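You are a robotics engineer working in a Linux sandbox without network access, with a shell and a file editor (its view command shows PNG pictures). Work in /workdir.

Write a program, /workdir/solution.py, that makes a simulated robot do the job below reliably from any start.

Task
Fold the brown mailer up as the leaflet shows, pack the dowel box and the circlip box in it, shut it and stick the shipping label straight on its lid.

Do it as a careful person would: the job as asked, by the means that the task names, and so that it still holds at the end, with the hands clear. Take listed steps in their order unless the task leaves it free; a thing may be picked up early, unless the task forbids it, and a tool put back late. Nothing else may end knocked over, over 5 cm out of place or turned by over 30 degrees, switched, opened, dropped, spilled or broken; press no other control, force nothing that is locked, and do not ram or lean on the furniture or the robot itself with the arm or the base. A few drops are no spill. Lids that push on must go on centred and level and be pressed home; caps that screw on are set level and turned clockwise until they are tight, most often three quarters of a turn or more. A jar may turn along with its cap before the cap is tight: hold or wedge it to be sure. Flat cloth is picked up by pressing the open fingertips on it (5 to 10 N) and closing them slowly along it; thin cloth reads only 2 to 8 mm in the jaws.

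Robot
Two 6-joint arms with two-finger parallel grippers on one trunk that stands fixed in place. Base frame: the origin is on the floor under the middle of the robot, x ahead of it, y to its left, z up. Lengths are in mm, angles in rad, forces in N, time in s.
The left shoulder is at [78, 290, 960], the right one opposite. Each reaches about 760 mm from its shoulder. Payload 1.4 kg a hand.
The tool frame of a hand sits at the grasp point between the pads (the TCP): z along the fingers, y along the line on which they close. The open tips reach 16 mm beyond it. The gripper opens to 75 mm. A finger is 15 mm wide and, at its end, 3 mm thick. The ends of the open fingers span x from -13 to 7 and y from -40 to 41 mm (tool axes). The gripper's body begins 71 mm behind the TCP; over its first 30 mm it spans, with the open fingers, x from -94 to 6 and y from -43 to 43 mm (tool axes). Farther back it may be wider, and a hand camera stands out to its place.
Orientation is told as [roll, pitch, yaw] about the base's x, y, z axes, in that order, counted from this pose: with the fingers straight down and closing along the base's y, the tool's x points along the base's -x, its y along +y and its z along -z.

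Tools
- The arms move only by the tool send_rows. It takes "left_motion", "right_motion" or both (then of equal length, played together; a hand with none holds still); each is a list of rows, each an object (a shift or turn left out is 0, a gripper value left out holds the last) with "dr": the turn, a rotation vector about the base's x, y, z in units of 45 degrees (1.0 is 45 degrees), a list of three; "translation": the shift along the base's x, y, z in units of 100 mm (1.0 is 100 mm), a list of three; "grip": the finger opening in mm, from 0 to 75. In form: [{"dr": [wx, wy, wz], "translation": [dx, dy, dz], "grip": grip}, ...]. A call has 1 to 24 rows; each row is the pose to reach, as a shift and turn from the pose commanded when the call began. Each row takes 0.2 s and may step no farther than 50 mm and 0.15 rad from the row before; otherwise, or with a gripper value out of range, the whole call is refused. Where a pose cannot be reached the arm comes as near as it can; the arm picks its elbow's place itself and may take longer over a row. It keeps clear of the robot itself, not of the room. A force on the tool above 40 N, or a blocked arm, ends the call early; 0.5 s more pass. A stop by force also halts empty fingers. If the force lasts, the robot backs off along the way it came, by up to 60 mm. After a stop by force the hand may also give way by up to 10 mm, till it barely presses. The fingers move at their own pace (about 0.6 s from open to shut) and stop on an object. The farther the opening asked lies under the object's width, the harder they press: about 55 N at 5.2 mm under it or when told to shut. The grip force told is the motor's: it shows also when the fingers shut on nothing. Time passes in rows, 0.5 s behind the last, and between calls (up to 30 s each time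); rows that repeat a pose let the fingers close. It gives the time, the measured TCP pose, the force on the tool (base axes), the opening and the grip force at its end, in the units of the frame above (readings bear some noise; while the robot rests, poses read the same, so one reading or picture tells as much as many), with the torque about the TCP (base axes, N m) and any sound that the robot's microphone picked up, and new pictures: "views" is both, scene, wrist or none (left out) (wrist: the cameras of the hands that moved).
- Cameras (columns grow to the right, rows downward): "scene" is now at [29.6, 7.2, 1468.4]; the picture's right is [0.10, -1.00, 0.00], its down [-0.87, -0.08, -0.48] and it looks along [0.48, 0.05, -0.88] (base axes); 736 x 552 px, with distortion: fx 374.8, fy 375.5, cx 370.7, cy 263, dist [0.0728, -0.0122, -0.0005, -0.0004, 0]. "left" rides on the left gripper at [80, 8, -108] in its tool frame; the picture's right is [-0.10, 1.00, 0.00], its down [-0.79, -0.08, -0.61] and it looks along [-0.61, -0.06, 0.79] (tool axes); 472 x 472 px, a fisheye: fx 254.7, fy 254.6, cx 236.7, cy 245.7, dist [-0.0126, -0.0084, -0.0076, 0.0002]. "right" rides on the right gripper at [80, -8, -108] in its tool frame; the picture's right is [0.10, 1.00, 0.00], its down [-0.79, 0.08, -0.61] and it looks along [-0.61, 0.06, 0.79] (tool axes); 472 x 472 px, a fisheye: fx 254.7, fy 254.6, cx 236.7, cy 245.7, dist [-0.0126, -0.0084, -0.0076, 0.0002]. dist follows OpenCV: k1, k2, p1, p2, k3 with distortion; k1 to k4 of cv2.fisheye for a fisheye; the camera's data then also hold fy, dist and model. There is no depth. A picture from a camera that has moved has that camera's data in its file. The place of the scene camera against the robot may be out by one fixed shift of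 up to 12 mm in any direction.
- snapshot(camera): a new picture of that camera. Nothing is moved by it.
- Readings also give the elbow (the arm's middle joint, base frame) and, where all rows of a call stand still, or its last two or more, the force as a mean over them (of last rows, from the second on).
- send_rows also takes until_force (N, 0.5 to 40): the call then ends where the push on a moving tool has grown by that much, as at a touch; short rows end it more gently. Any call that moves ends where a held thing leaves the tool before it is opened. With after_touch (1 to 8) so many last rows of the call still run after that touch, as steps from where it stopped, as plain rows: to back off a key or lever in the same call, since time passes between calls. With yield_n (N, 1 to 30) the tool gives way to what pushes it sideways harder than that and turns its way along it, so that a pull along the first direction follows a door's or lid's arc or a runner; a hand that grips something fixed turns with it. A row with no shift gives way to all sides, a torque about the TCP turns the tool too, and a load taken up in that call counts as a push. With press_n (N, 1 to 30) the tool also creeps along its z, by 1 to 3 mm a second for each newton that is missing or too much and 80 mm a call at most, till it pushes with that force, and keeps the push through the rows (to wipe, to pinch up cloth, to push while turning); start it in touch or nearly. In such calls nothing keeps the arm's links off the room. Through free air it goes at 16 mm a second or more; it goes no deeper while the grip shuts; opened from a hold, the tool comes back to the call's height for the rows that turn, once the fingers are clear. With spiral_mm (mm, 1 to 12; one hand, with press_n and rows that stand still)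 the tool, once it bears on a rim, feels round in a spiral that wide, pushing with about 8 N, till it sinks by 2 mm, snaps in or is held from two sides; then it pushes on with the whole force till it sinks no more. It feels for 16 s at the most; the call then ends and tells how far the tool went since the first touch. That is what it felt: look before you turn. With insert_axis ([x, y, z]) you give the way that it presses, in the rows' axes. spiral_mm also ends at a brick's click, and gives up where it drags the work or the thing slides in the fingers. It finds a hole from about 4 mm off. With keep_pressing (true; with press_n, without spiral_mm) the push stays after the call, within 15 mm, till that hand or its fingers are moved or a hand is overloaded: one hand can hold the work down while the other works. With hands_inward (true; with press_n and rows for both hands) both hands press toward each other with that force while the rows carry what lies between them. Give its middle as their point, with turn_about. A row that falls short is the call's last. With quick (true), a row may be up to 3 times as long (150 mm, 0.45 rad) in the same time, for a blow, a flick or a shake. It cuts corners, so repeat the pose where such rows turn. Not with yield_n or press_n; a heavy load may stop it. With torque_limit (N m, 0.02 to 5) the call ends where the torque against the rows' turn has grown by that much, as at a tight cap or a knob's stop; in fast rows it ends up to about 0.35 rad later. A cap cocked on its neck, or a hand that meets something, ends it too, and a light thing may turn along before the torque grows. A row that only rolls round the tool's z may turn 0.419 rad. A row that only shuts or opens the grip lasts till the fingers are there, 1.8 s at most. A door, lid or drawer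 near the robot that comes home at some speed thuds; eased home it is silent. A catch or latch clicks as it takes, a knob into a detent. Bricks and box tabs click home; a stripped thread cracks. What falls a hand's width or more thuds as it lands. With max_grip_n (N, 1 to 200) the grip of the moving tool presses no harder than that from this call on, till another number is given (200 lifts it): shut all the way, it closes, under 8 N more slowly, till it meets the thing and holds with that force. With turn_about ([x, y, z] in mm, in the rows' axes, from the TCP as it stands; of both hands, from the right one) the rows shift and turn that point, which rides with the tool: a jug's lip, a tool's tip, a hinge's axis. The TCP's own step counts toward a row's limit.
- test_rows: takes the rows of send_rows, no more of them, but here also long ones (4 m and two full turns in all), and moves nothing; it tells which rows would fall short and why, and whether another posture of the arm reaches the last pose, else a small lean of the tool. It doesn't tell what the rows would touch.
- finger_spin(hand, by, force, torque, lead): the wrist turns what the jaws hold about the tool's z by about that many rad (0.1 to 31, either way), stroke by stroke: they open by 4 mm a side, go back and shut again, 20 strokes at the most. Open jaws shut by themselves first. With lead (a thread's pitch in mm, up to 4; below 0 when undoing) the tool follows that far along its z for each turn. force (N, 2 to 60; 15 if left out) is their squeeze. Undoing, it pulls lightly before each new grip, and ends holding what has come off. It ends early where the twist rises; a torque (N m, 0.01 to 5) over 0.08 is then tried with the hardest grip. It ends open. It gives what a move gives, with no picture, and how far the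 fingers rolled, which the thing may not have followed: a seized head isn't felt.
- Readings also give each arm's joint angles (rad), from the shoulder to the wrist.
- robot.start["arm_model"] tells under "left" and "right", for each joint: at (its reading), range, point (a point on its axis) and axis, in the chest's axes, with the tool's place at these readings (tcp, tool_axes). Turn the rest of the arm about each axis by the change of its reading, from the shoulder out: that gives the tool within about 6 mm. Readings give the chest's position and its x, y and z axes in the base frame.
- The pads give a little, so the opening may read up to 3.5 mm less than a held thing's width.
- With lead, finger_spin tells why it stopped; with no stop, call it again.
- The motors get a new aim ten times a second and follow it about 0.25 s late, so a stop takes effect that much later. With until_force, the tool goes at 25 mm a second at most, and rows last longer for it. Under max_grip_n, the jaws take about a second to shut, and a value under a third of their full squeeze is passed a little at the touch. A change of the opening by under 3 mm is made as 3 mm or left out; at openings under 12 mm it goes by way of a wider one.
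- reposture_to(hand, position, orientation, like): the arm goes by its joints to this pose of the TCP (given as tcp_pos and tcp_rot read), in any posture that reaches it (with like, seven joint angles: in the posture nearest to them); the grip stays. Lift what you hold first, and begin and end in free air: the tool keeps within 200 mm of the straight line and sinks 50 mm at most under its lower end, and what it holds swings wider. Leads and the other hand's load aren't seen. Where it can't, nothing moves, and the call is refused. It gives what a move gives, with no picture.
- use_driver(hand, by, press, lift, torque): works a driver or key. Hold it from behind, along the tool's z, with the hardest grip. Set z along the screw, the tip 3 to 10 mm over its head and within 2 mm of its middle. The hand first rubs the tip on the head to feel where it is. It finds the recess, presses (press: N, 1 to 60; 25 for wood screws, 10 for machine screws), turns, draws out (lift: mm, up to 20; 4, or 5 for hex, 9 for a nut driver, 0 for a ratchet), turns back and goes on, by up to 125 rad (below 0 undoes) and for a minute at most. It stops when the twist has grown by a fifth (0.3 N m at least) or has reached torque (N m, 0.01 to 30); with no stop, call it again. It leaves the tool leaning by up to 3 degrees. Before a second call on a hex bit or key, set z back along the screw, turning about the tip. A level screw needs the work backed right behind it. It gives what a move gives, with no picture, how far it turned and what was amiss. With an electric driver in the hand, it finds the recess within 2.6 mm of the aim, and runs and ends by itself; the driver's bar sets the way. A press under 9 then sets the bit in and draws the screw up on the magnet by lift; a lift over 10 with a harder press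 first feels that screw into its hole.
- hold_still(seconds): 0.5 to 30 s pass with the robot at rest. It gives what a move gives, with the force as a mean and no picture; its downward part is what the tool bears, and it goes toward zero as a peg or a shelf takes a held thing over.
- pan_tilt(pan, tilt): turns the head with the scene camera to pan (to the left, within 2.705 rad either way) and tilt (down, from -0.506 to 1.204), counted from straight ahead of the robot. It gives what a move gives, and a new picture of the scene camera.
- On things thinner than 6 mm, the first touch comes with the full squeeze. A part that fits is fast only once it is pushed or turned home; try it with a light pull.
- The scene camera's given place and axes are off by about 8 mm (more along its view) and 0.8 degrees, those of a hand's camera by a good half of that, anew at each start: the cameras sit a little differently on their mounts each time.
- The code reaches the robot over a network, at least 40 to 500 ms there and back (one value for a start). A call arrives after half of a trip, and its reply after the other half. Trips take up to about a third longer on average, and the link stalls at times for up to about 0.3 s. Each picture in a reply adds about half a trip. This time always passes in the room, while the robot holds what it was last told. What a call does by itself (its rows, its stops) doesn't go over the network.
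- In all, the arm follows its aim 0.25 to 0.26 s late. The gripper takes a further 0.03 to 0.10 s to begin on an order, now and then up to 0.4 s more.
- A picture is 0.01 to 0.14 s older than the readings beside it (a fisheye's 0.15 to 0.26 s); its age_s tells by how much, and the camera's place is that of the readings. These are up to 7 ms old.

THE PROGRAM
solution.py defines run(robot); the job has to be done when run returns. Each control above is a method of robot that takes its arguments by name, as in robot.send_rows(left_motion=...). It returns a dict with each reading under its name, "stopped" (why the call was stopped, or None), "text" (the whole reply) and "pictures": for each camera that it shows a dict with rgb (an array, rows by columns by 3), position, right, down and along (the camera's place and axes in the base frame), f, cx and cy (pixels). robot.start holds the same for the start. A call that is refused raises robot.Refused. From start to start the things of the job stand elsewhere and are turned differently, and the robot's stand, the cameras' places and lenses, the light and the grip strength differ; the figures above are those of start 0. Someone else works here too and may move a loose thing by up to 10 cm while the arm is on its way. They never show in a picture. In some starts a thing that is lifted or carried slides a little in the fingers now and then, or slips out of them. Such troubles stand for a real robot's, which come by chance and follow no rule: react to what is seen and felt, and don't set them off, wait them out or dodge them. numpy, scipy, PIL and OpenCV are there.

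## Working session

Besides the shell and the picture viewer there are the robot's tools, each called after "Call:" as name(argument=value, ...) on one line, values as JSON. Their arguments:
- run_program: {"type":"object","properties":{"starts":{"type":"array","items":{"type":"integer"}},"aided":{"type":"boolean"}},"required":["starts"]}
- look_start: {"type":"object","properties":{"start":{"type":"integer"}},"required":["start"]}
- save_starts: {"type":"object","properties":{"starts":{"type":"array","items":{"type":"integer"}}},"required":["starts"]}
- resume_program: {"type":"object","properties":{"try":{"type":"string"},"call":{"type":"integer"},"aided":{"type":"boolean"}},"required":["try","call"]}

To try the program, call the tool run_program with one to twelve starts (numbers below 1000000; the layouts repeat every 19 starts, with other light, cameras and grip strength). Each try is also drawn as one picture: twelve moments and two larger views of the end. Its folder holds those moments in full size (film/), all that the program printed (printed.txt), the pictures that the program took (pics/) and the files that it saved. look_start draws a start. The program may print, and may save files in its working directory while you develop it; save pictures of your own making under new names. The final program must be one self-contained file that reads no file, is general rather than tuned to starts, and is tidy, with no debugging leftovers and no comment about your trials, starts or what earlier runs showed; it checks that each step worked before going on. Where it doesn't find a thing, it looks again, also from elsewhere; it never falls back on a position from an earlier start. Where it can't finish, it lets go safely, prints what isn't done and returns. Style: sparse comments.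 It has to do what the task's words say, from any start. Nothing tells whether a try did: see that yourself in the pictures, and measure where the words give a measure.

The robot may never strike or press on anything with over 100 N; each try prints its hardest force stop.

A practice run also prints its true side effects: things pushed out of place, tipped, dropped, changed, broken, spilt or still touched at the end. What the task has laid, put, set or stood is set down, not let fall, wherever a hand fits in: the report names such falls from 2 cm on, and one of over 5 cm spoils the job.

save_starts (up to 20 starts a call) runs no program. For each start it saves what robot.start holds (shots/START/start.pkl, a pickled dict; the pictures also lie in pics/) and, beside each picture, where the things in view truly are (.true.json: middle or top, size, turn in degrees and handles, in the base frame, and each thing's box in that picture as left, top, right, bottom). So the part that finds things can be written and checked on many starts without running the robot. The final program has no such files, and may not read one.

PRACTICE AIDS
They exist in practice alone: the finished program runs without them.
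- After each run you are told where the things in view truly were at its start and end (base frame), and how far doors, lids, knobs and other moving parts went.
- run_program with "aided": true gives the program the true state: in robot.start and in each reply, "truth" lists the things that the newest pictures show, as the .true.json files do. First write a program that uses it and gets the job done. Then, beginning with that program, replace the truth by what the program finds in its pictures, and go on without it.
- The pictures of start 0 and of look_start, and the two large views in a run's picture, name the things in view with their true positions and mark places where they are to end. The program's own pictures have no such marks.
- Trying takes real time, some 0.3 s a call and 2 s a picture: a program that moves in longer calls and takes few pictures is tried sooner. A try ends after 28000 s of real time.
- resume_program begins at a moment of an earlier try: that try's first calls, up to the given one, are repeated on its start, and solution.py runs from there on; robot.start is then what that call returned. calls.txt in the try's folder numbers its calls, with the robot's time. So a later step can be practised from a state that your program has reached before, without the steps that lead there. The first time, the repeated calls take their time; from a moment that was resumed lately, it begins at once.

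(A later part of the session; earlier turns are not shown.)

```bash
cd /workdir; ls; wc -l src/*.py; ls runs | tail -20; cat dev/cfg.json
```

```text
build.py
dev
mont.py
pics
runs
shots
show.py
solution.py
src
start0
v
  161 src/a_geometry.py
  133 src/b_arm.py
   63 src/c_mailer.py
  257 src/d_vision.py
   77 src/e_sight.py
  180 src/f_motion.py
  321 src/g_paths.py
  199 src/h_plan.py
  576 src/i_job.py
 1967 total
087_start13
087_start16
087_start2
087_start9
088_start16
088_start17
088_start4
088_start5
088_start7
088_start9
089_start16
090_start7
091_start16
092_start7
093_start0
093_start11
093_start13
093_start2
093_start7
093_start9
{}
```

```bash
cd /workdir; cat src/a_geometry.py src/b_arm.py src/c_mailer.py
```

```text
"""Folds a die-cut mailer, packs two boxes in it, shuts it and labels it.

Lengths are in mm, forces in N and angles in degrees (joint angles in rad).
The mailer's frame lies on the table under the middle of its floor, with X to
its right, Y toward its lid and Z up. Hand paths are written for the right hand
in that frame and mirrored for the left one.
"""
import re
from contextlib import suppress
from copy import copy
from itertools import permutations, product

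import cv2
import numpy as np
from scipy.ndimage import map_coordinates
from scipy.optimize import least_squares, lsq_linear
from scipy.spatial import cKDTree
from scipy.spatial.transform import Rotation

TABLE = 740.0
RIGHT, LEFT = 1, -1
SIDES = (RIGHT, LEFT)
UP = np.array([0, 0, 1.0])


class Unfinished(Exception):
    """A step that could not be completed."""


# ---------------------------------------------------------------- geometry

def vec(*values):
    return np.array(values, float)


def sind(angle):
    return np.sin(np.radians(angle))


def cosd(angle):
    return np.cos(np.radians(angle))


def wrapped(angle, period=360):
    return (angle + period / 2) % period - period / 2


def axis_turn(i, j, angle):
    R = np.zeros(np.shape(angle) + (3, 3))
    R[..., 3 - i - j, 3 - i - j] = 1
    R[..., i, i] = R[..., j, j] = cosd(angle)
    R[..., j, i] = sind(angle)
    R[..., i, j] = -R[..., j, i]
    return R


def rx(angle):
    return axis_turn(1, 2, angle)


def ry(angle):
    return axis_turn(2, 0, angle)


def rz(angle):
    return axis_turn(0, 1, angle)


def rotation(vector):
    return cv2.Rodrigues(np.array(vector, float))[0]


def rotvec(R):
    return Rotation.from_matrix(R).as_rotvec()


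def frame(R=np.eye(3), p=(0, 0, 0)):
    T = np.zeros(np.shape(R)[:-2] + (4, 4))
    T[..., :3, :3] = R
    T[..., :3, 3] = p
    T[..., 3, 3] = 1
    return T


def shift(*p):
    return frame(p=p)


def nudge(error):
    return frame(rotation(error[3:]), error[:3])


def planar(place, z=TABLE):
    """Frame of a place (x, y, yaw), or of an array of places."""
    place = np.asarray(place, float)
    return frame(rz(place[..., 2]), place * [1, 1, 0] + [0, 0, z])


def inverse(T):
    return frame(T[:3, :3].T, -T[:3, :3].T @ T[:3, 3])


def apply(T, points):
    points = np.asarray(points, float)
    if points.ndim == 1:
        return T[..., :3, :3] @ points + T[..., :3, 3]
    return points @ np.swapaxes(T[..., :3, :3], -1, -2) + T[..., None, :3, 3]


def difference(A, B):
    return np.r_[B[:3, 3] - A[:3, 3], rotvec(B[:3, :3] @ A[:3, :3].T)]


def blend(A, B, t):
    d = difference(A, B) * t
    return frame(rotation(d[3:]) @ A[:3, :3], A[:3, 3] + d[:3])


def along_outline(corners, spacing):
    corners = np.array(corners, float)
    return np.vstack([np.linspace(a, b, int(np.linalg.norm(b - a) / spacing) + 1, endpoint=False)
                      for a, b in zip(corners, np.roll(corners, -1, 0))])


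def cuboid(xs, ys, zs):
    return np.array(list(product(xs, ys, zs)), float)


def cylinder(a, b, radius, rings=3):
    axis = vec(*b) - vec(*a)
    u, v = np.linalg.svd(axis[None])[2][1:]
    ring = [radius * (u * cosd(t) + v * sind(t)) for t in range(0, 360, 45)]
    return np.vstack([centre + ring for centre in np.linspace(a, b, rings)])


class Block:
    """A cuboid that stands on a plane; ink names the colour by which it shows."""

    folds = {}

    def __init__(self, place, size, plane=shift(0, 0, TABLE), ink=None):
        self.place, self.size, self.plane, self.ink = vec(*place), vec(*size), plane, ink

    @property
    def frame(self):
        return self.plane @ planar(self.place, 0)

    def changed(self, folds=(), by=(0, 0, 0)):
        return Block(self.place + by, self.size, self.plane, self.ink)

    def distance(self, points):
        out = abs(apply(inverse(self.frame), points) - (0, 0, self.size[2] / 2)) - self.size / 2
        return np.linalg.norm(np.maximum(out, 0), axis=-1) + np.minimum(out.max(-1), 0)

    def outlines(self, layers=2):
        x, y, z = self.size
        corners = cuboid((-x / 2, x / 2), (-y / 2, y / 2), (0, z))
        faces = ((1, 3, 7, 5), (0, 1, 3, 2), (4, 5, 7, 6), (0, 1, 5, 4), (2, 3, 7, 6))
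        return [apply(self.frame, along_outline(corners[list(face)], 4)) for face in faces[:5 if z else 1]]


# ---------------------------------------------------------------- the arms

DOWN = np.diag([-1.0, 1.0, -1.0])
LOWEST = vec(-2.5, -1.515, 0.37, -1.515, -1.515, -2.039)
HIGHEST = vec(2.5, 2.039, 3.034, 1.515, 1.515, 2.039)
STIFFNESS = vec(80, 80, 80, 12, 10, 10)           # N m / rad, of the joints' control
FLEX = vec(1.0, 1.0, 1.5, 13, 13, 13) * 1e-3      # rad / N m, unseen by the motors
MASSES = vec(1.2, 0.85, 0.4, 0.35, 0.55)
WRIST_TO_TCP = vec(44, 0, 166.3)
CHEST_PLATE = Block((0, 0, 0), (320, 760, 16), shift(0, 0, 877))

FINGER = np.array([(7, 0, 16), (-13, 0, 13), (7, 3, 16), (-13, 3, 13), (6, 9, -9), (-33, 5, -9),
                   (6, 18, -30), (-63, 8, -30), (6, 0, -52), (6, 28, -52), (-40, 28, -52),
                   (-94, 0, -50), (-94, 12, -50), (6, 33, -71), (-44, 33, -71), (-94, 33, -71)], float)
HAND = [cuboid((6, -44, -94), (-43, 0, 43), (-71, -85)), cylinder((-44, 0, -85), (-44, 0, -195), 30),
        cuboid((0, 35, 70), (-6, 6), (-114, -126)), cuboid((70, 102), (-20, 20), (-100, -136))]
WRIST = [cylinder((30, 0, 0), (100, 0, 0), 33), cylinder((60, 0, 0), (60, 0, 74), 30),
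         cylinder((0, -38, 74), (0, 38, 74), 36)]
FOREARM = cylinder((0, 0, 45), (245, 0, 60), 42, 6)
UPPER_ARM = cylinder((0, 0, 0), (0, 0, 290), 55, 4)

# Errors of an arm: shift of its base, joint offsets, shift and turn of its camera.
ARM_ERROR = np.repeat([4, 0.015, 0.045, 5, 0.008], 3)


class Arm:
    """Kinematics of one arm, with the errors found by calibration."""

    def __init__(self, side):
        self.side = side
        self.name = 'right' if side == RIGHT else 'left'
        self.base = vec(60, -300 * side, 960)
        self.error = np.zeros(len(ARM_ERROR))

    def joints(self, reply):
        a, s = reply[self.name + '_joint angles'], self.side
        return vec(s * a[0], a[1], a[3], a[4], s * (np.pi / 2 - a[5]), -s * a[6])

    def read_pose(self, reply):
        turn = Rotation.from_euler('xyz', reply[self.name + '_tcp_rot']).as_matrix()
        return frame(turn @ DOWN, reply[self.name + '_tcp_pos'])

    def links(self, q):
        """Frames of the upper arm, forearm, wrist, hand's shaft and tool."""
        a = np.degrees(np.moveaxis(q, -1, 0))
        upper = frame(rz(a[0]), self.base) @ frame(ry(a[1]), (20, 0, 0))
        fore = upper @ frame(ry(a[2] - 90), (0, 0, 264))
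        wrist = fore @ frame(ry(a[3] - 90), (245, 0, 60)) @ shift(0, 0, -74)
        shaft = wrist @ frame(rx(a[4]))
        return upper, fore, wrist, shaft, shaft @ frame(rz(a[5]) @ DOWN) @ shift(*WRIST_TO_TCP)

    def forward(self, q):
        return self.links(q)[-1]

    def axes(self, q):
        upper, fore, wrist, shaft, tool = self.links(q)
        points = [self.base, upper[:3, 3], fore[:3, 3], apply(wrist, (0, 0, 74)), wrist[:3, 3], wrist[:3, 3]]
        return np.array(points), np.array([(0, 0, 1), *[upper[:3, 1]] * 3, wrist[:3, 0], shaft[:3, 2]]), tool

    def jacobian(self, q):
        points, axes, tool = self.axes(q)
        return np.vstack([np.cross(axes, tool[:3, 3] - points).T, axes.T])

    def solve(self, T):
        """Joint angles for a pose or an array of poses; out of reach, the elbow is overstretched."""
        R = T[..., :3, :3]
        w = T[..., :3, 3] - R @ WRIST_TO_TCP - self.base
        swing = np.arctan2(w[..., 1], w[..., 0])
        M = rz(-np.degrees(swing)) @ R @ DOWN
        pitch = np.arctan2(M[..., 0, 2], M[..., 2, 2])
        x = np.hypot(w[..., 0], w[..., 1]) - 20 + 74 * np.sin(pitch)
        z = w[..., 2] + 74 * np.cos(pitch)
        fore = np.hypot(245, 60)
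        stretch = (x * x + z * z - 264 ** 2 - fore ** 2) / (2 * 264 * fore)
        bend = np.arccos(np.clip(stretch, -1, 1)) - 2 * np.clip(stretch - 1, 0, 0.5)
        shoulder = np.arctan2(x, z) - np.arctan2(fore * np.sin(bend), 264 + fore * np.cos(bend))
        elbow = bend + np.arctan2(60, 245)
        return np.stack([swing, shoulder, elbow, pitch + np.pi - shoulder - elbow,
                         np.arcsin(np.clip(-M[..., 1, 2], -1, 1)), np.arctan2(M[..., 1, 0], M[..., 1, 1])], -1)

    def sag(self, q):
        p, axes, tool = self.axes(q)
        centres = np.array([(p[1] + p[2]) / 2, (p[2] + p[3]) / 2, (p[3] + p[4]) / 2, p[4],
                            apply(tool, (-40, 0, -100))])
        levers = np.array([MASSES[max(j - 1, 0):] @ (centres[max(j - 1, 0):] - p[j]) for j in range(6)])
        return FLEX * (np.cross(levers, (0, 0, -9.81e-3)) * axes).sum(1)

    def true_joints(self, q, error=None):
        error = self.error if error is None else error
        return q + error[3:9] + self.sag(q)

    def true_pose(self, q, error=None):
        error = self.error if error is None else error
        return shift(*error[:3]) @ self.forward(self.true_joints(q, error))

    def joints_for(self, T):
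        """Readings at which the tool truly is at T, leaving out the sag."""
        return self.solve(shift(*-self.error[:3]) @ T) - self.error[3:9]

    def nearest(self, T):
        """Readings within the joints' ranges that bring the tool truly nearest to T."""
        wanted = self.joints_for(T)
        wanted = wanted - self.sag(wanted)
        q, weight = np.clip(wanted, LOWEST, HIGHEST), np.repeat([1, 120], 3)
        for _ in range(0 if (q == wanted).all() else 4):
            slopes = np.vstack([weight[:, None] * self.jacobian(q), 15 * np.eye(6)])
            misses = np.r_[weight * difference(self.true_pose(q), T), np.zeros(6)]
            q = q + lsq_linear(slopes, misses, (LOWEST - q, HIGHEST - q), 'bvls').x
        return q

    def within(self, T):
        """The pose, bent to the joints' ranges where it lies beyond them."""
        q = self.solve(T)
        return T if joint_room(q) > -1 else self.forward(np.clip(q, LOWEST, HIGHEST))

    def command(self, T, force, moment):
        """Pose to command so that the tool truly is at T and exerts that force and moment."""
        q = self.nearest(T)
        lead = self.jacobian(q).T @ np.r_[force, moment] / 1000 / STIFFNESS
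        return self.forward(np.clip(q + lead / max(1, abs(lead).max() / 0.225), LOWEST, HIGHEST))

    def solids(self, q, opening):
        """Convex point sets that cover the fingers, hand, wrist, forearm and upper arm."""
        upper, fore, wrist, _, tool = [shift(*self.error[:3]) @ T for T in self.links(q)]
        finger = FINGER + (0, opening / 2, 0)
        return ([apply(tool, part) for part in (finger, finger * (1, -1, 1), *HAND)]
                + [apply(wrist, part) for part in WRIST] + [apply(fore, FOREARM), apply(upper, UPPER_ARM)])


def joint_room(q):
    return np.degrees(np.minimum(q - LOWEST, HIGHEST - q).min(-1))


# ---------------------------------------------------------------- the mailer

def both_halves(half):
    return half + [(-x, y) for x, y in half[::-1] if x]


def cut_out():
    """Panels of the blank: name -> parent, point on the crease, its axis, outline."""
    panels = {
        'floor': (None, (0, 0), (1, 0), both_halves([(88, -54), (88, 54)])),
        'front': ('floor', (0, -54), (-1, 0),
                  both_halves([(0, -104.5), (7, -107.5), (10, -114.5), (85, -114.5), (85, -54)])),
        'back': ('floor', (0, 54), (1, 0), both_halves([(85, 54), (85, 115)])),
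        'lid': ('back', (0, 115), (1, 0), both_halves([(78, 115), (78, 219.5)])),
        'tuck': ('lid', (0, 219.5), (1, 0), both_halves([(74, 219.5), (74, 255), (68.5, 267.5), (56, 273)])),
    }
    ear = [(85, 57.5), (131, 57.5), (135, 61.5), (135, 98), (110, 112.5), (85, 113.5)]
    inner = [(156, 51), (215.5, 48.5), (215.5, 38), (218.5, 37), (218.5, 20), (215.5, 19)]
    flaps = {
        'outer': ('floor', [(88, -55.5), (149.5, -55.5), (149.5, 55.5), (88, 55.5)]),
        'top': ('outer', [(149.5, -51), (156, -51), (156, 51), (149.5, 51)]),
        'inner': ('top', inner + [(x, -y) for x, y in inner[::-1]]),
        'front ear': ('front', [(x, -y) for x, y in ear]),
        'back ear': ('back', ear),
        'wing': ('lid', [(78, 117.5), (90, 120.5), (100, 127), (115, 143), (129.5, 163), (129.5, 195), (78, 214)]),
    }
    for side, (name, (parent, outline)) in product(SIDES, flaps.items()):
        panels[name, side] = (parent if parent in panels else (parent, side), (outline[0][0] * side, 0),
                              (0, -side), [(x * side, y) for x, y in outline])
    return panels


PANELS = cut_out()
CARD = 3.0
RIMS = {name: along_outline([(x, y, 0) for x, y in panel[3]], 4) for name, panel in PANELS.items()}


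class Mailer:
    """Where the mailer lies and how far each crease is folded."""

    ink = 'card'

    def __init__(self, place, folds=()):
        self.place = vec(*place)
        self.folds = {**dict.fromkeys(PANELS, 0.0), **dict(folds)}

    @property
    def frame(self):
        return planar(self.place)

    def changed(self, folds=(), by=(0, 0, 0)):
        return Mailer(self.place + by, {**self.folds, **dict(folds)})

    def outlines(self, layers=2):
        """Outline of each panel in the room, at so many depths in the card."""
        frames, outlines = {None: self.frame}, []
        for name, (parent, point, axis, _) in PANELS.items():
            R, p = rotation(vec(*axis, 0) * np.radians(self.folds[name])), vec(*point, CARD / 2)
            frames[name] = frames[parent] @ frame(R, p - R @ p)
            outlines += [apply(frames[name], RIMS[name] + UP * depth) for depth in np.linspace(0, CARD, layers)]
        return outlines
```

```bash
cd /workdir; cat src/d_vision.py src/e_sight.py
```

```text
# ---------------------------------------------------------------- pictures

class View:
    """A picture, its camera's place, and which of its pixels the robot may hide."""

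    def __init__(self, picture):
        self.lens = picture
        self.rgb = cv2.GaussianBlur(np.asarray(picture['rgb'], np.float32), (0, 0), 0.7)
        u, _, v = np.linalg.svd(np.array([picture['right'], picture['down'], picture['along']], float).T)
        self.pose = frame(u @ v, picture['position'])
        self.free = np.ones(self.rgb.shape[:2], np.float32)

    def project(self, points, pose=None):
        x, y, z = np.moveaxis(apply(inverse(self.pose if pose is None else pose), points), -1, 0)
        k = self.lens['dist']
        if self.lens['model'] == 'fisheye':
            r = np.hypot(x, y) + 1e-9
            t = np.minimum(np.arctan2(r, z), 1.5)
            scale = t * np.polyval([*k[3::-1], 1], t * t) / r
            a, b = x * scale, y * scale
        else:
            a, b = x / np.maximum(z, 20), y / np.maximum(z, 20)
            r2 = np.minimum(a * a + b * b, 2.5)
            scale = np.polyval([k[4], k[1], k[0], 1], r2)
            a, b = (a * scale + 2 * k[2] * a * b + k[3] * (r2 + 2 * a * a),
                    b * scale + k[2] * (r2 + 2 * b * b) + 2 * k[3] * a * b)
        return np.stack([self.lens['f'] * a + self.lens['cx'], self.lens['fy'] * b + self.lens['cy']], -1)

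    def hide(self, solids):
        hidden = np.zeros(self.free.shape, np.uint8)
        camera = inverse(self.pose)
        for points in solids:
            points = np.vstack([points, (points + points.mean(0)) / 2, (points + np.roll(points, 1, 0)) / 2])
            points = points[apply(camera, points)[:, 2] > 25]
            if len(points) > 2:
                cv2.fillConvexPoly(hidden, cv2.convexHull(self.project(points).astype(np.int32)), 1)
        if self.lens['model'] == 'fisheye':
            rows, columns = np.indices(hidden.shape)
            hidden[np.hypot(columns - self.lens['cx'], rows - self.lens['cy']) > 1.04 * self.lens['f']] = 1
        self.free = 1.0 - cv2.dilate(hidden, np.ones((5, 5), np.uint8)).astype(np.float32)

    def tint(self):
        """Colour of the table top, and how much redder the card shows in this camera."""
        uv = self.project(cuboid(range(280, 600, 8), range(-280, 280, 8), [TABLE]))
        colours = np.stack([sample(cv2.blur(self.rgb[..., c], (5, 5)), uv) for c in range(3)], -1)
        colours = colours[(sample(self.free, uv) > 0.99) & (colours.min(1) > 35)]
        if len(colours) < 50:
            raise Unfinished('the table is not in view')
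        redness = np.log((colours[:, 0] + 6) / (colours[:, 2] + 6))
        low, high = np.percentile(redness, (15, 92))
        return np.median(colours[abs(redness - low) < 0.04], 0), max(high - low, 0.2)

    def balance(self, grey, redness):
        """Rates each pixel, from 0 to 1, as card, paper, green or blue print."""
        rgb = self.rgb * (grey.mean() / grey).astype(np.float32)
        red, green, blue = np.moveaxis(np.log(rgb + 6), -1, 0)
        self.light, self.redness = rgb.mean(-1), red - blue
        card = np.clip(2.5 * self.redness / redness - 0.75, 0, 1)
        self.colours = {'green': np.clip((green - np.maximum(red, blue - 0.03)) / 0.1 - 0.4, 0, 1),
                        'blue': np.clip(np.minimum(blue - red, 2 * (blue - green))
                                        * np.clip(self.light / grey.mean(), 0.6, 1.6) / 0.13 - 1.0, 0, 1)}
        white = max(np.percentile(self.light * (1 - card) * self.free, 99.8), 1.5 * grey.mean())
        paper = np.clip(3 * (self.light - grey.mean()) / (white - grey.mean()) - 1, 0, 1) * (1 - card)
        self.inks = {'card': card, 'paper': closed(paper, 7),
                     **{name: closed(np.clip(colour + paper, 0, 1), 5) for name, colour in self.colours.items()}}
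        self.strengths = {**{name: 60 * ink for name, ink in self.inks.items()}, 'card': rgb[..., 0] - rgb[..., 2]}

    def from_above(self, image, xs, ys, z=TABLE):
        uv = self.project(cuboid(xs, ys, [z]))
        return sample(image, uv).reshape(len(xs), len(ys)).astype(np.float32)


def sample(image, uv):
    return map_coordinates(image, [uv[..., 1], uv[..., 0]], order=1, cval=0)


def closed(image, size):
    return cv2.morphologyEx(image.astype(np.float32), cv2.MORPH_CLOSE, np.ones((size, size), np.uint8))


def silhouette(view, shape, zoom=1):
    mask = np.zeros(np.array(view.free.shape) * zoom, np.uint8)
    for outline in shape.outlines(4):
        uv = (view.project(outline) + 0.5) * zoom - 0.5
        cv2.fillPoly(mask, [np.round(uv * 8).astype(np.int32)], 1, shift=3)
    return mask


def likeness(view, shape):
    """Pixels of its ink less other pixels within a shape's outline."""
    return float((silhouette(view, shape) * view.free * (2 * view.inks[shape.ink] - 1)).sum())


def find_steps(image, uv, normals, reach, allowed):
    """Offsets along the normals at which the image steps down, and where it does."""
    width = max(1.5, reach / 6)
    stride = width / 3
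    offsets = np.arange(-reach - width, reach + width + stride, stride)
    spots = uv[:, None] + normals[:, None] * offsets[None, :, None]
    profile = sample(image, spots)
    inside, outside, offsets = spots[:, :-6], spots[:, 6:], offsets[3:-3]
    drop = np.maximum(profile[:, :-6] - profile[:, 6:], 0)
    merit = drop * allowed(inside, outside) / (1 + (offsets / reach) ** 2)
    best = merit.argmax(1)
    rows = np.arange(len(uv))
    weights = np.maximum(drop - 0.6 * drop[rows, best][:, None], 0)
    weights = weights * (abs(offsets - offsets[best][:, None]) <= 1.5 * width) + 1e-9
    return weights @ offsets / weights.sum(1), merit[rows, best] > 6


def seen_edges(view, shape, reach):
    """Which points lie on the shape's outline, their normals and the pixels at which they are seen."""
    outlines = [view.project(outline) for outline in shape.outlines()]
    uv = np.vstack(outlines)
    tangent = np.vstack([np.roll(outline, -1, 0) for outline in outlines]) - uv
    length = np.linalg.norm(tangent, axis=1)
    normal = tangent[:, ::-1] * (1, -1) / (length[:, None] + 1e-9)
    mask, ink = silhouette(view, shape, 3), view.inks[shape.ink]

    def covered(offset):
        return sample(mask, (uv + tangent / 2 + normal * offset + 0.5) * 3 - 0.5) > 0

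    normal[covered(0.7)] *= -1
    index = np.flatnonzero(~covered(0.7) & ~covered(2) & ~covered(3.5) & covered(-0.7) & covered(-2.5)
                           & (length > 0.5) & (sample(view.free, uv) > 0.99))

    def allowed(inside, outside):
        return ((sample(ink, inside) > 0.6) & (sample(ink, outside) < 0.75)
                & (sample(view.free, inside) > 0.99) & (sample(view.free, outside) > 0.99))

    middle, normal = (uv + tangent / 2)[index], normal[index]
    offset, found = find_steps(view.strengths[shape.ink], middle, normal, reach, allowed)
    return index[found], normal[found], (uv[index] + normal * offset[:, None])[found], len(index)


def fit_camera(view, mailer):
    """Camera's pose in the mailer's frame, its covariance, and the share of the outline that fits."""
    start = view.pose
    error = np.zeros(6)
    spread = vec(40, 40, 40, 0.15, 0.15, 0.15)
    scale = view.lens['f'] / np.linalg.norm(start[:3, 3] - mailer.frame[:3, 3])
    points = np.vstack(mailer.outlines())
    for reach in np.maximum(vec(45, 35, 25, 16, 10, 6, 4, 3) * scale, 2.5):
        index, normal, seen, count = seen_edges(view, mailer, reach)

        def misfit(e):
            off = ((view.project(points[index], start @ nudge(e)) - seen) * normal).sum(1)
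            return np.r_[off, e / spread]

        fit = least_squares(misfit, error, loss='cauchy', f_scale=reach / 5, x_scale=spread, max_nfev=12)
        error = fit.x
        view.pose = start @ nudge(error)
    pose, view.pose = view.pose, start
    share = (abs(fit.fun[:-6]) < 1.2).sum() / max(count, 150)
    return inverse(mailer.frame) @ pose, np.linalg.inv(fit.jac.T @ fit.jac) * 4, share


def fit_shape(views, shape, doubts=(), reach=14):
    """Refines the place and the folds in doubts (crease -> spread); also gives the share that fits."""
    doubts = dict(doubts)
    spread = np.r_[reach, reach, reach / 2, list(doubts.values())]
    start, error = shape, np.zeros(len(spread))

    def varied(e):
        return start.changed({name: start.folds[name] + d for name, d in zip(doubts, e[3:])}, e[:3])

    scales = [v.lens['f'] / np.linalg.norm(v.pose[:3, 3] - shape.frame[:3, 3]) for v in views]
    for span in np.geomspace(reach * 1.5, 4, 5):
        edges = [seen_edges(v, shape, max(span * k, 2.5)) for v, k in zip(views, scales)]

        def misfit(e):
            points = np.vstack(varied(e).outlines())
            off = [((v.project(points[index]) - seen) * normal).sum(1) / k
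                   for v, k, (index, normal, seen, _) in zip(views, scales, edges)]
            return np.concatenate(off + [2 * e / spread])

        fit = least_squares(misfit, error, loss='cauchy', f_scale=span / 4, x_scale=spread, max_nfev=8)
        error = fit.x
        shape = varied(error)
    return shape, (abs(fit.fun[:-len(spread)]) < 2.2).sum() / max(sum(e[3] for e in edges), 30)


def search(view, shape, turns, radius, cell=4):
    """The best match of a shape's outline near its place, and how good that is, from -1 to 1."""
    eye, centre = view.pose[:3, 3], shape.frame[:3, 3]
    shadows = [[eye + (p - eye) * ((eye[2] - centre[2]) / (eye[2] - p[:, 2:])) - centre
                for p in shape.changed(by=(0, 0, turn)).outlines(1)] for turn in turns]
    half = int(max(abs(np.vstack(shadow)).max() for shadow in shadows) / cell) + 5
    moves = np.arange(-(radius // cell), radius // cell + 1)
    steps = np.arange(moves[0] - half, moves[-1] + half + 1) * cell
    evidence = view.from_above((2 * view.inks[shape.ink] - 1) * view.free,
                               centre[0] + steps, centre[1] + steps, centre[2])
    best = (shape, -1)
    for turn, shadow in zip(turns, shadows):
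        mask = np.zeros((2 * half + 1,) * 2, np.uint8)
        for outline in shadow:
            cv2.fillPoly(mask, [np.round(outline[:, 1::-1] / cell + half).astype(np.int32)], 1)
        template = 2.0 * mask - cv2.dilate(mask, np.ones((9, 9), np.uint8))
        match = cv2.matchTemplate(evidence, template.astype(np.float32), cv2.TM_CCORR) / abs(template).sum()
        _, value, _, (j, i) = cv2.minMaxLoc(match)
        if value > best[1]:
            best = (shape.changed(by=(moves[i] * cell, moves[j] * cell, turn)), value)
    return best


def find_blank(view):
    blank, value = search(view, Mailer((420, 0, 0)), range(-180, 180, 4), 300, 5)
    return fit_shape([view], blank)[0] if value > 0.5 else None


def find_box(view, size, colour):
    xs, ys = np.arange(150, 850, 4), np.arange(-650, 650, 4)
    colours = cv2.blur(view.from_above(view.colours[colour] * view.free, xs, ys, TABLE + size[2]), (12, 12))
    for _ in range(5):
        _, amount, _, (j, i) = cv2.minMaxLoc(colours)
        box, value = search(view, Block((xs[i], ys[j], 0), size, ink=colour), range(-90, 90, 5), 36, 2)
        if amount > 0.25 and value > 0.6:
            return fit_shape([view], box, reach=6)[0]
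        cv2.circle(colours, (j, i), 15, 0, -1)
    return None


def find_label(view, start, radius):
    """The label on its feeder, with its Y pointing away from the robot."""
    label, value = search(view, start.changed(by=(0, 0, -start.place[2])), range(-175, 0, 5), radius, 5)
    label, share = fit_shape([view], label, reach=8)
    return label if value > 0.7 and share > 0.4 else None


def find_leaflet(view):
    """A block behind the straight foot of the largest white thing."""
    xs, ys = np.arange(400, 1000, 4), np.arange(-700, 700, 4)
    white = (view.from_above(view.inks['paper'] * view.free, xs, ys) > 0.5).astype(np.uint8)
    contours = cv2.findContours(white, cv2.RETR_EXTERNAL, cv2.CHAIN_APPROX_SIMPLE)[0]
    hulls = [hull for hull in map(cv2.convexHull, contours) if cv2.contourArea(hull) > 1500]
    if not hulls:
        return None
    j, i = cv2.approxPolyDP(max(hulls, key=cv2.contourArea), 3, True)[:, 0].T
    corners = np.c_[xs[i], ys[j]]
    a, b = min(zip(corners, np.roll(corners, 1, 0)), key=lambda e: e[0][0] + e[1][0] - abs(e[0][1] - e[1][1]))
    yaw = wrapped(np.degrees(np.arctan2(*(b - a)[::-1])) + 90, 180)
    place = (*(a + b) / 2 + 75 * vec(cosd(yaw), sind(yaw)), yaw)
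    return Block(place, (150, np.linalg.norm(b - a), TABLE + 350), np.eye(4))


def find_table(view, inside):
    """The table's front edge, or as near as it is seen, and its right edge, from a point on it."""
    xs, ys = np.arange(inside[0], 100, -4), np.arange(-280, 400, 8)
    light = np.log(view.from_above(view.light, xs, ys) + 6)
    seen = view.from_above(view.free, xs, ys).mean(1) > 0.4
    ends = (abs(np.median(light[:-2] - light[2:], 1)) > 0.12) | ~seen[2:]
    front = xs[ends.argmax() + 1]
    xs, ys = np.arange(front + 30, front + 550, 8), np.arange(inside[1], -800, -4)
    redness = view.from_above(view.redness, xs, ys)
    return front, ys[np.percentile(redness[:, 4:] - redness[:, :-4], 35, 0).argmax() + 2]


# ---------------------------------------------------------------- calibration

SCENE_ERROR = vec(9, 9, 11, 0.012, 0.012, 0.012)
POSTURE_SCATTER = vec(0.7, 0.7, 0.7, 0.004, 0.004, 0.004)


class Sight:
    """Turns pictures into calibrated views, and learns the errors of arms and cameras from the flat blank."""

    def __init__(self, arms):
        self.arms = arms
        self.scene_error = np.zeros(6)
        self.tints = {}
        self.places = []
        self.sightings = []

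    def camera_pose(self, arm, q, mount, error=None):
        if arm is None:
            return mount @ nudge(self.scene_error if error is None else error)
        error = arm.error if error is None else error
        return arm.true_pose(q, error) @ mount @ nudge(error[9:15])

    def view(self, reply, arm=None):
        name = arm.name if arm else 'scene'
        view = View(reply['pictures'][name])
        view.mounting = ((arm, arm.joints(reply), inverse(arm.read_pose(reply)) @ view.pose) if arm
                         else (None, None, view.pose))
        view.pose = self.camera_pose(*view.mounting)
        solids = [cuboid((x, x + 80), (y, y + 95), (877, 893))
                  for x in (-80, 0, 80) for y in range(-380, 380, 95)]
        for other in self.arms:
            solids += other.solids(other.true_joints(other.joints(reply)), reply[other.name + '_finger_gap'])
        view.hide(solids)
        if name not in self.tints:
            self.tints[name] = view.tint()
        view.balance(*self.tints[name])
        return view

    def learn(self, views, blank):
        """Adds views of the blank at one place; gives the blank as then seen."""
        self.places.append(blank.place)
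        for view in views:
            pose, covariance, share = fit_camera(view, blank)
            if share > 0.6:
                scatter = POSTURE_SCATTER * (1 if view.mounting[0] else 0.2)
                weight = np.linalg.inv(np.linalg.cholesky(covariance + np.diag(scatter ** 2)))
                self.sightings.append((view.mounting, len(self.places) - 1, pose, weight))
        self.adjust()
        for view in views:
            view.pose = self.camera_pose(*view.mounting)
        return Mailer(self.places[-1])

    def adjust(self):
        spread = np.r_[SCENE_ERROR, ARM_ERROR, ARM_ERROR]
        cuts = np.cumsum([len(SCENE_ERROR), len(ARM_ERROR), len(ARM_ERROR)])

        def misfit(values):
            scene, *errors, places = np.split(values, cuts)
            parts = [values[:len(spread)] / spread]
            for mounting, place, pose, weight in self.sightings:
                error = errors[self.arms.index(mounting[0])] if mounting[0] else scene
                gap = inverse(self.camera_pose(*mounting, error)) @ planar(places.reshape(-1, 3)[place]) @ pose
                off = weight @ difference(np.eye(4), gap)
                parts.append(off / (1 + off @ off / 30) ** 0.25)
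            return np.concatenate(parts)

        start = np.concatenate([self.scene_error, *[arm.error for arm in self.arms], *self.places])
        scale = np.r_[spread, [10, 10, 1] * len(self.places)]
        self.scene_error, *errors, places = np.split(least_squares(misfit, start, x_scale=scale, max_nfev=15).x, cuts)
        for arm, error in zip(self.arms, errors):
            arm.error = error
        self.places = list(places.reshape(-1, 3))

    def count(self, arm):
        return sum(mounting[0] is arm for mounting, *_ in self.sightings)
```

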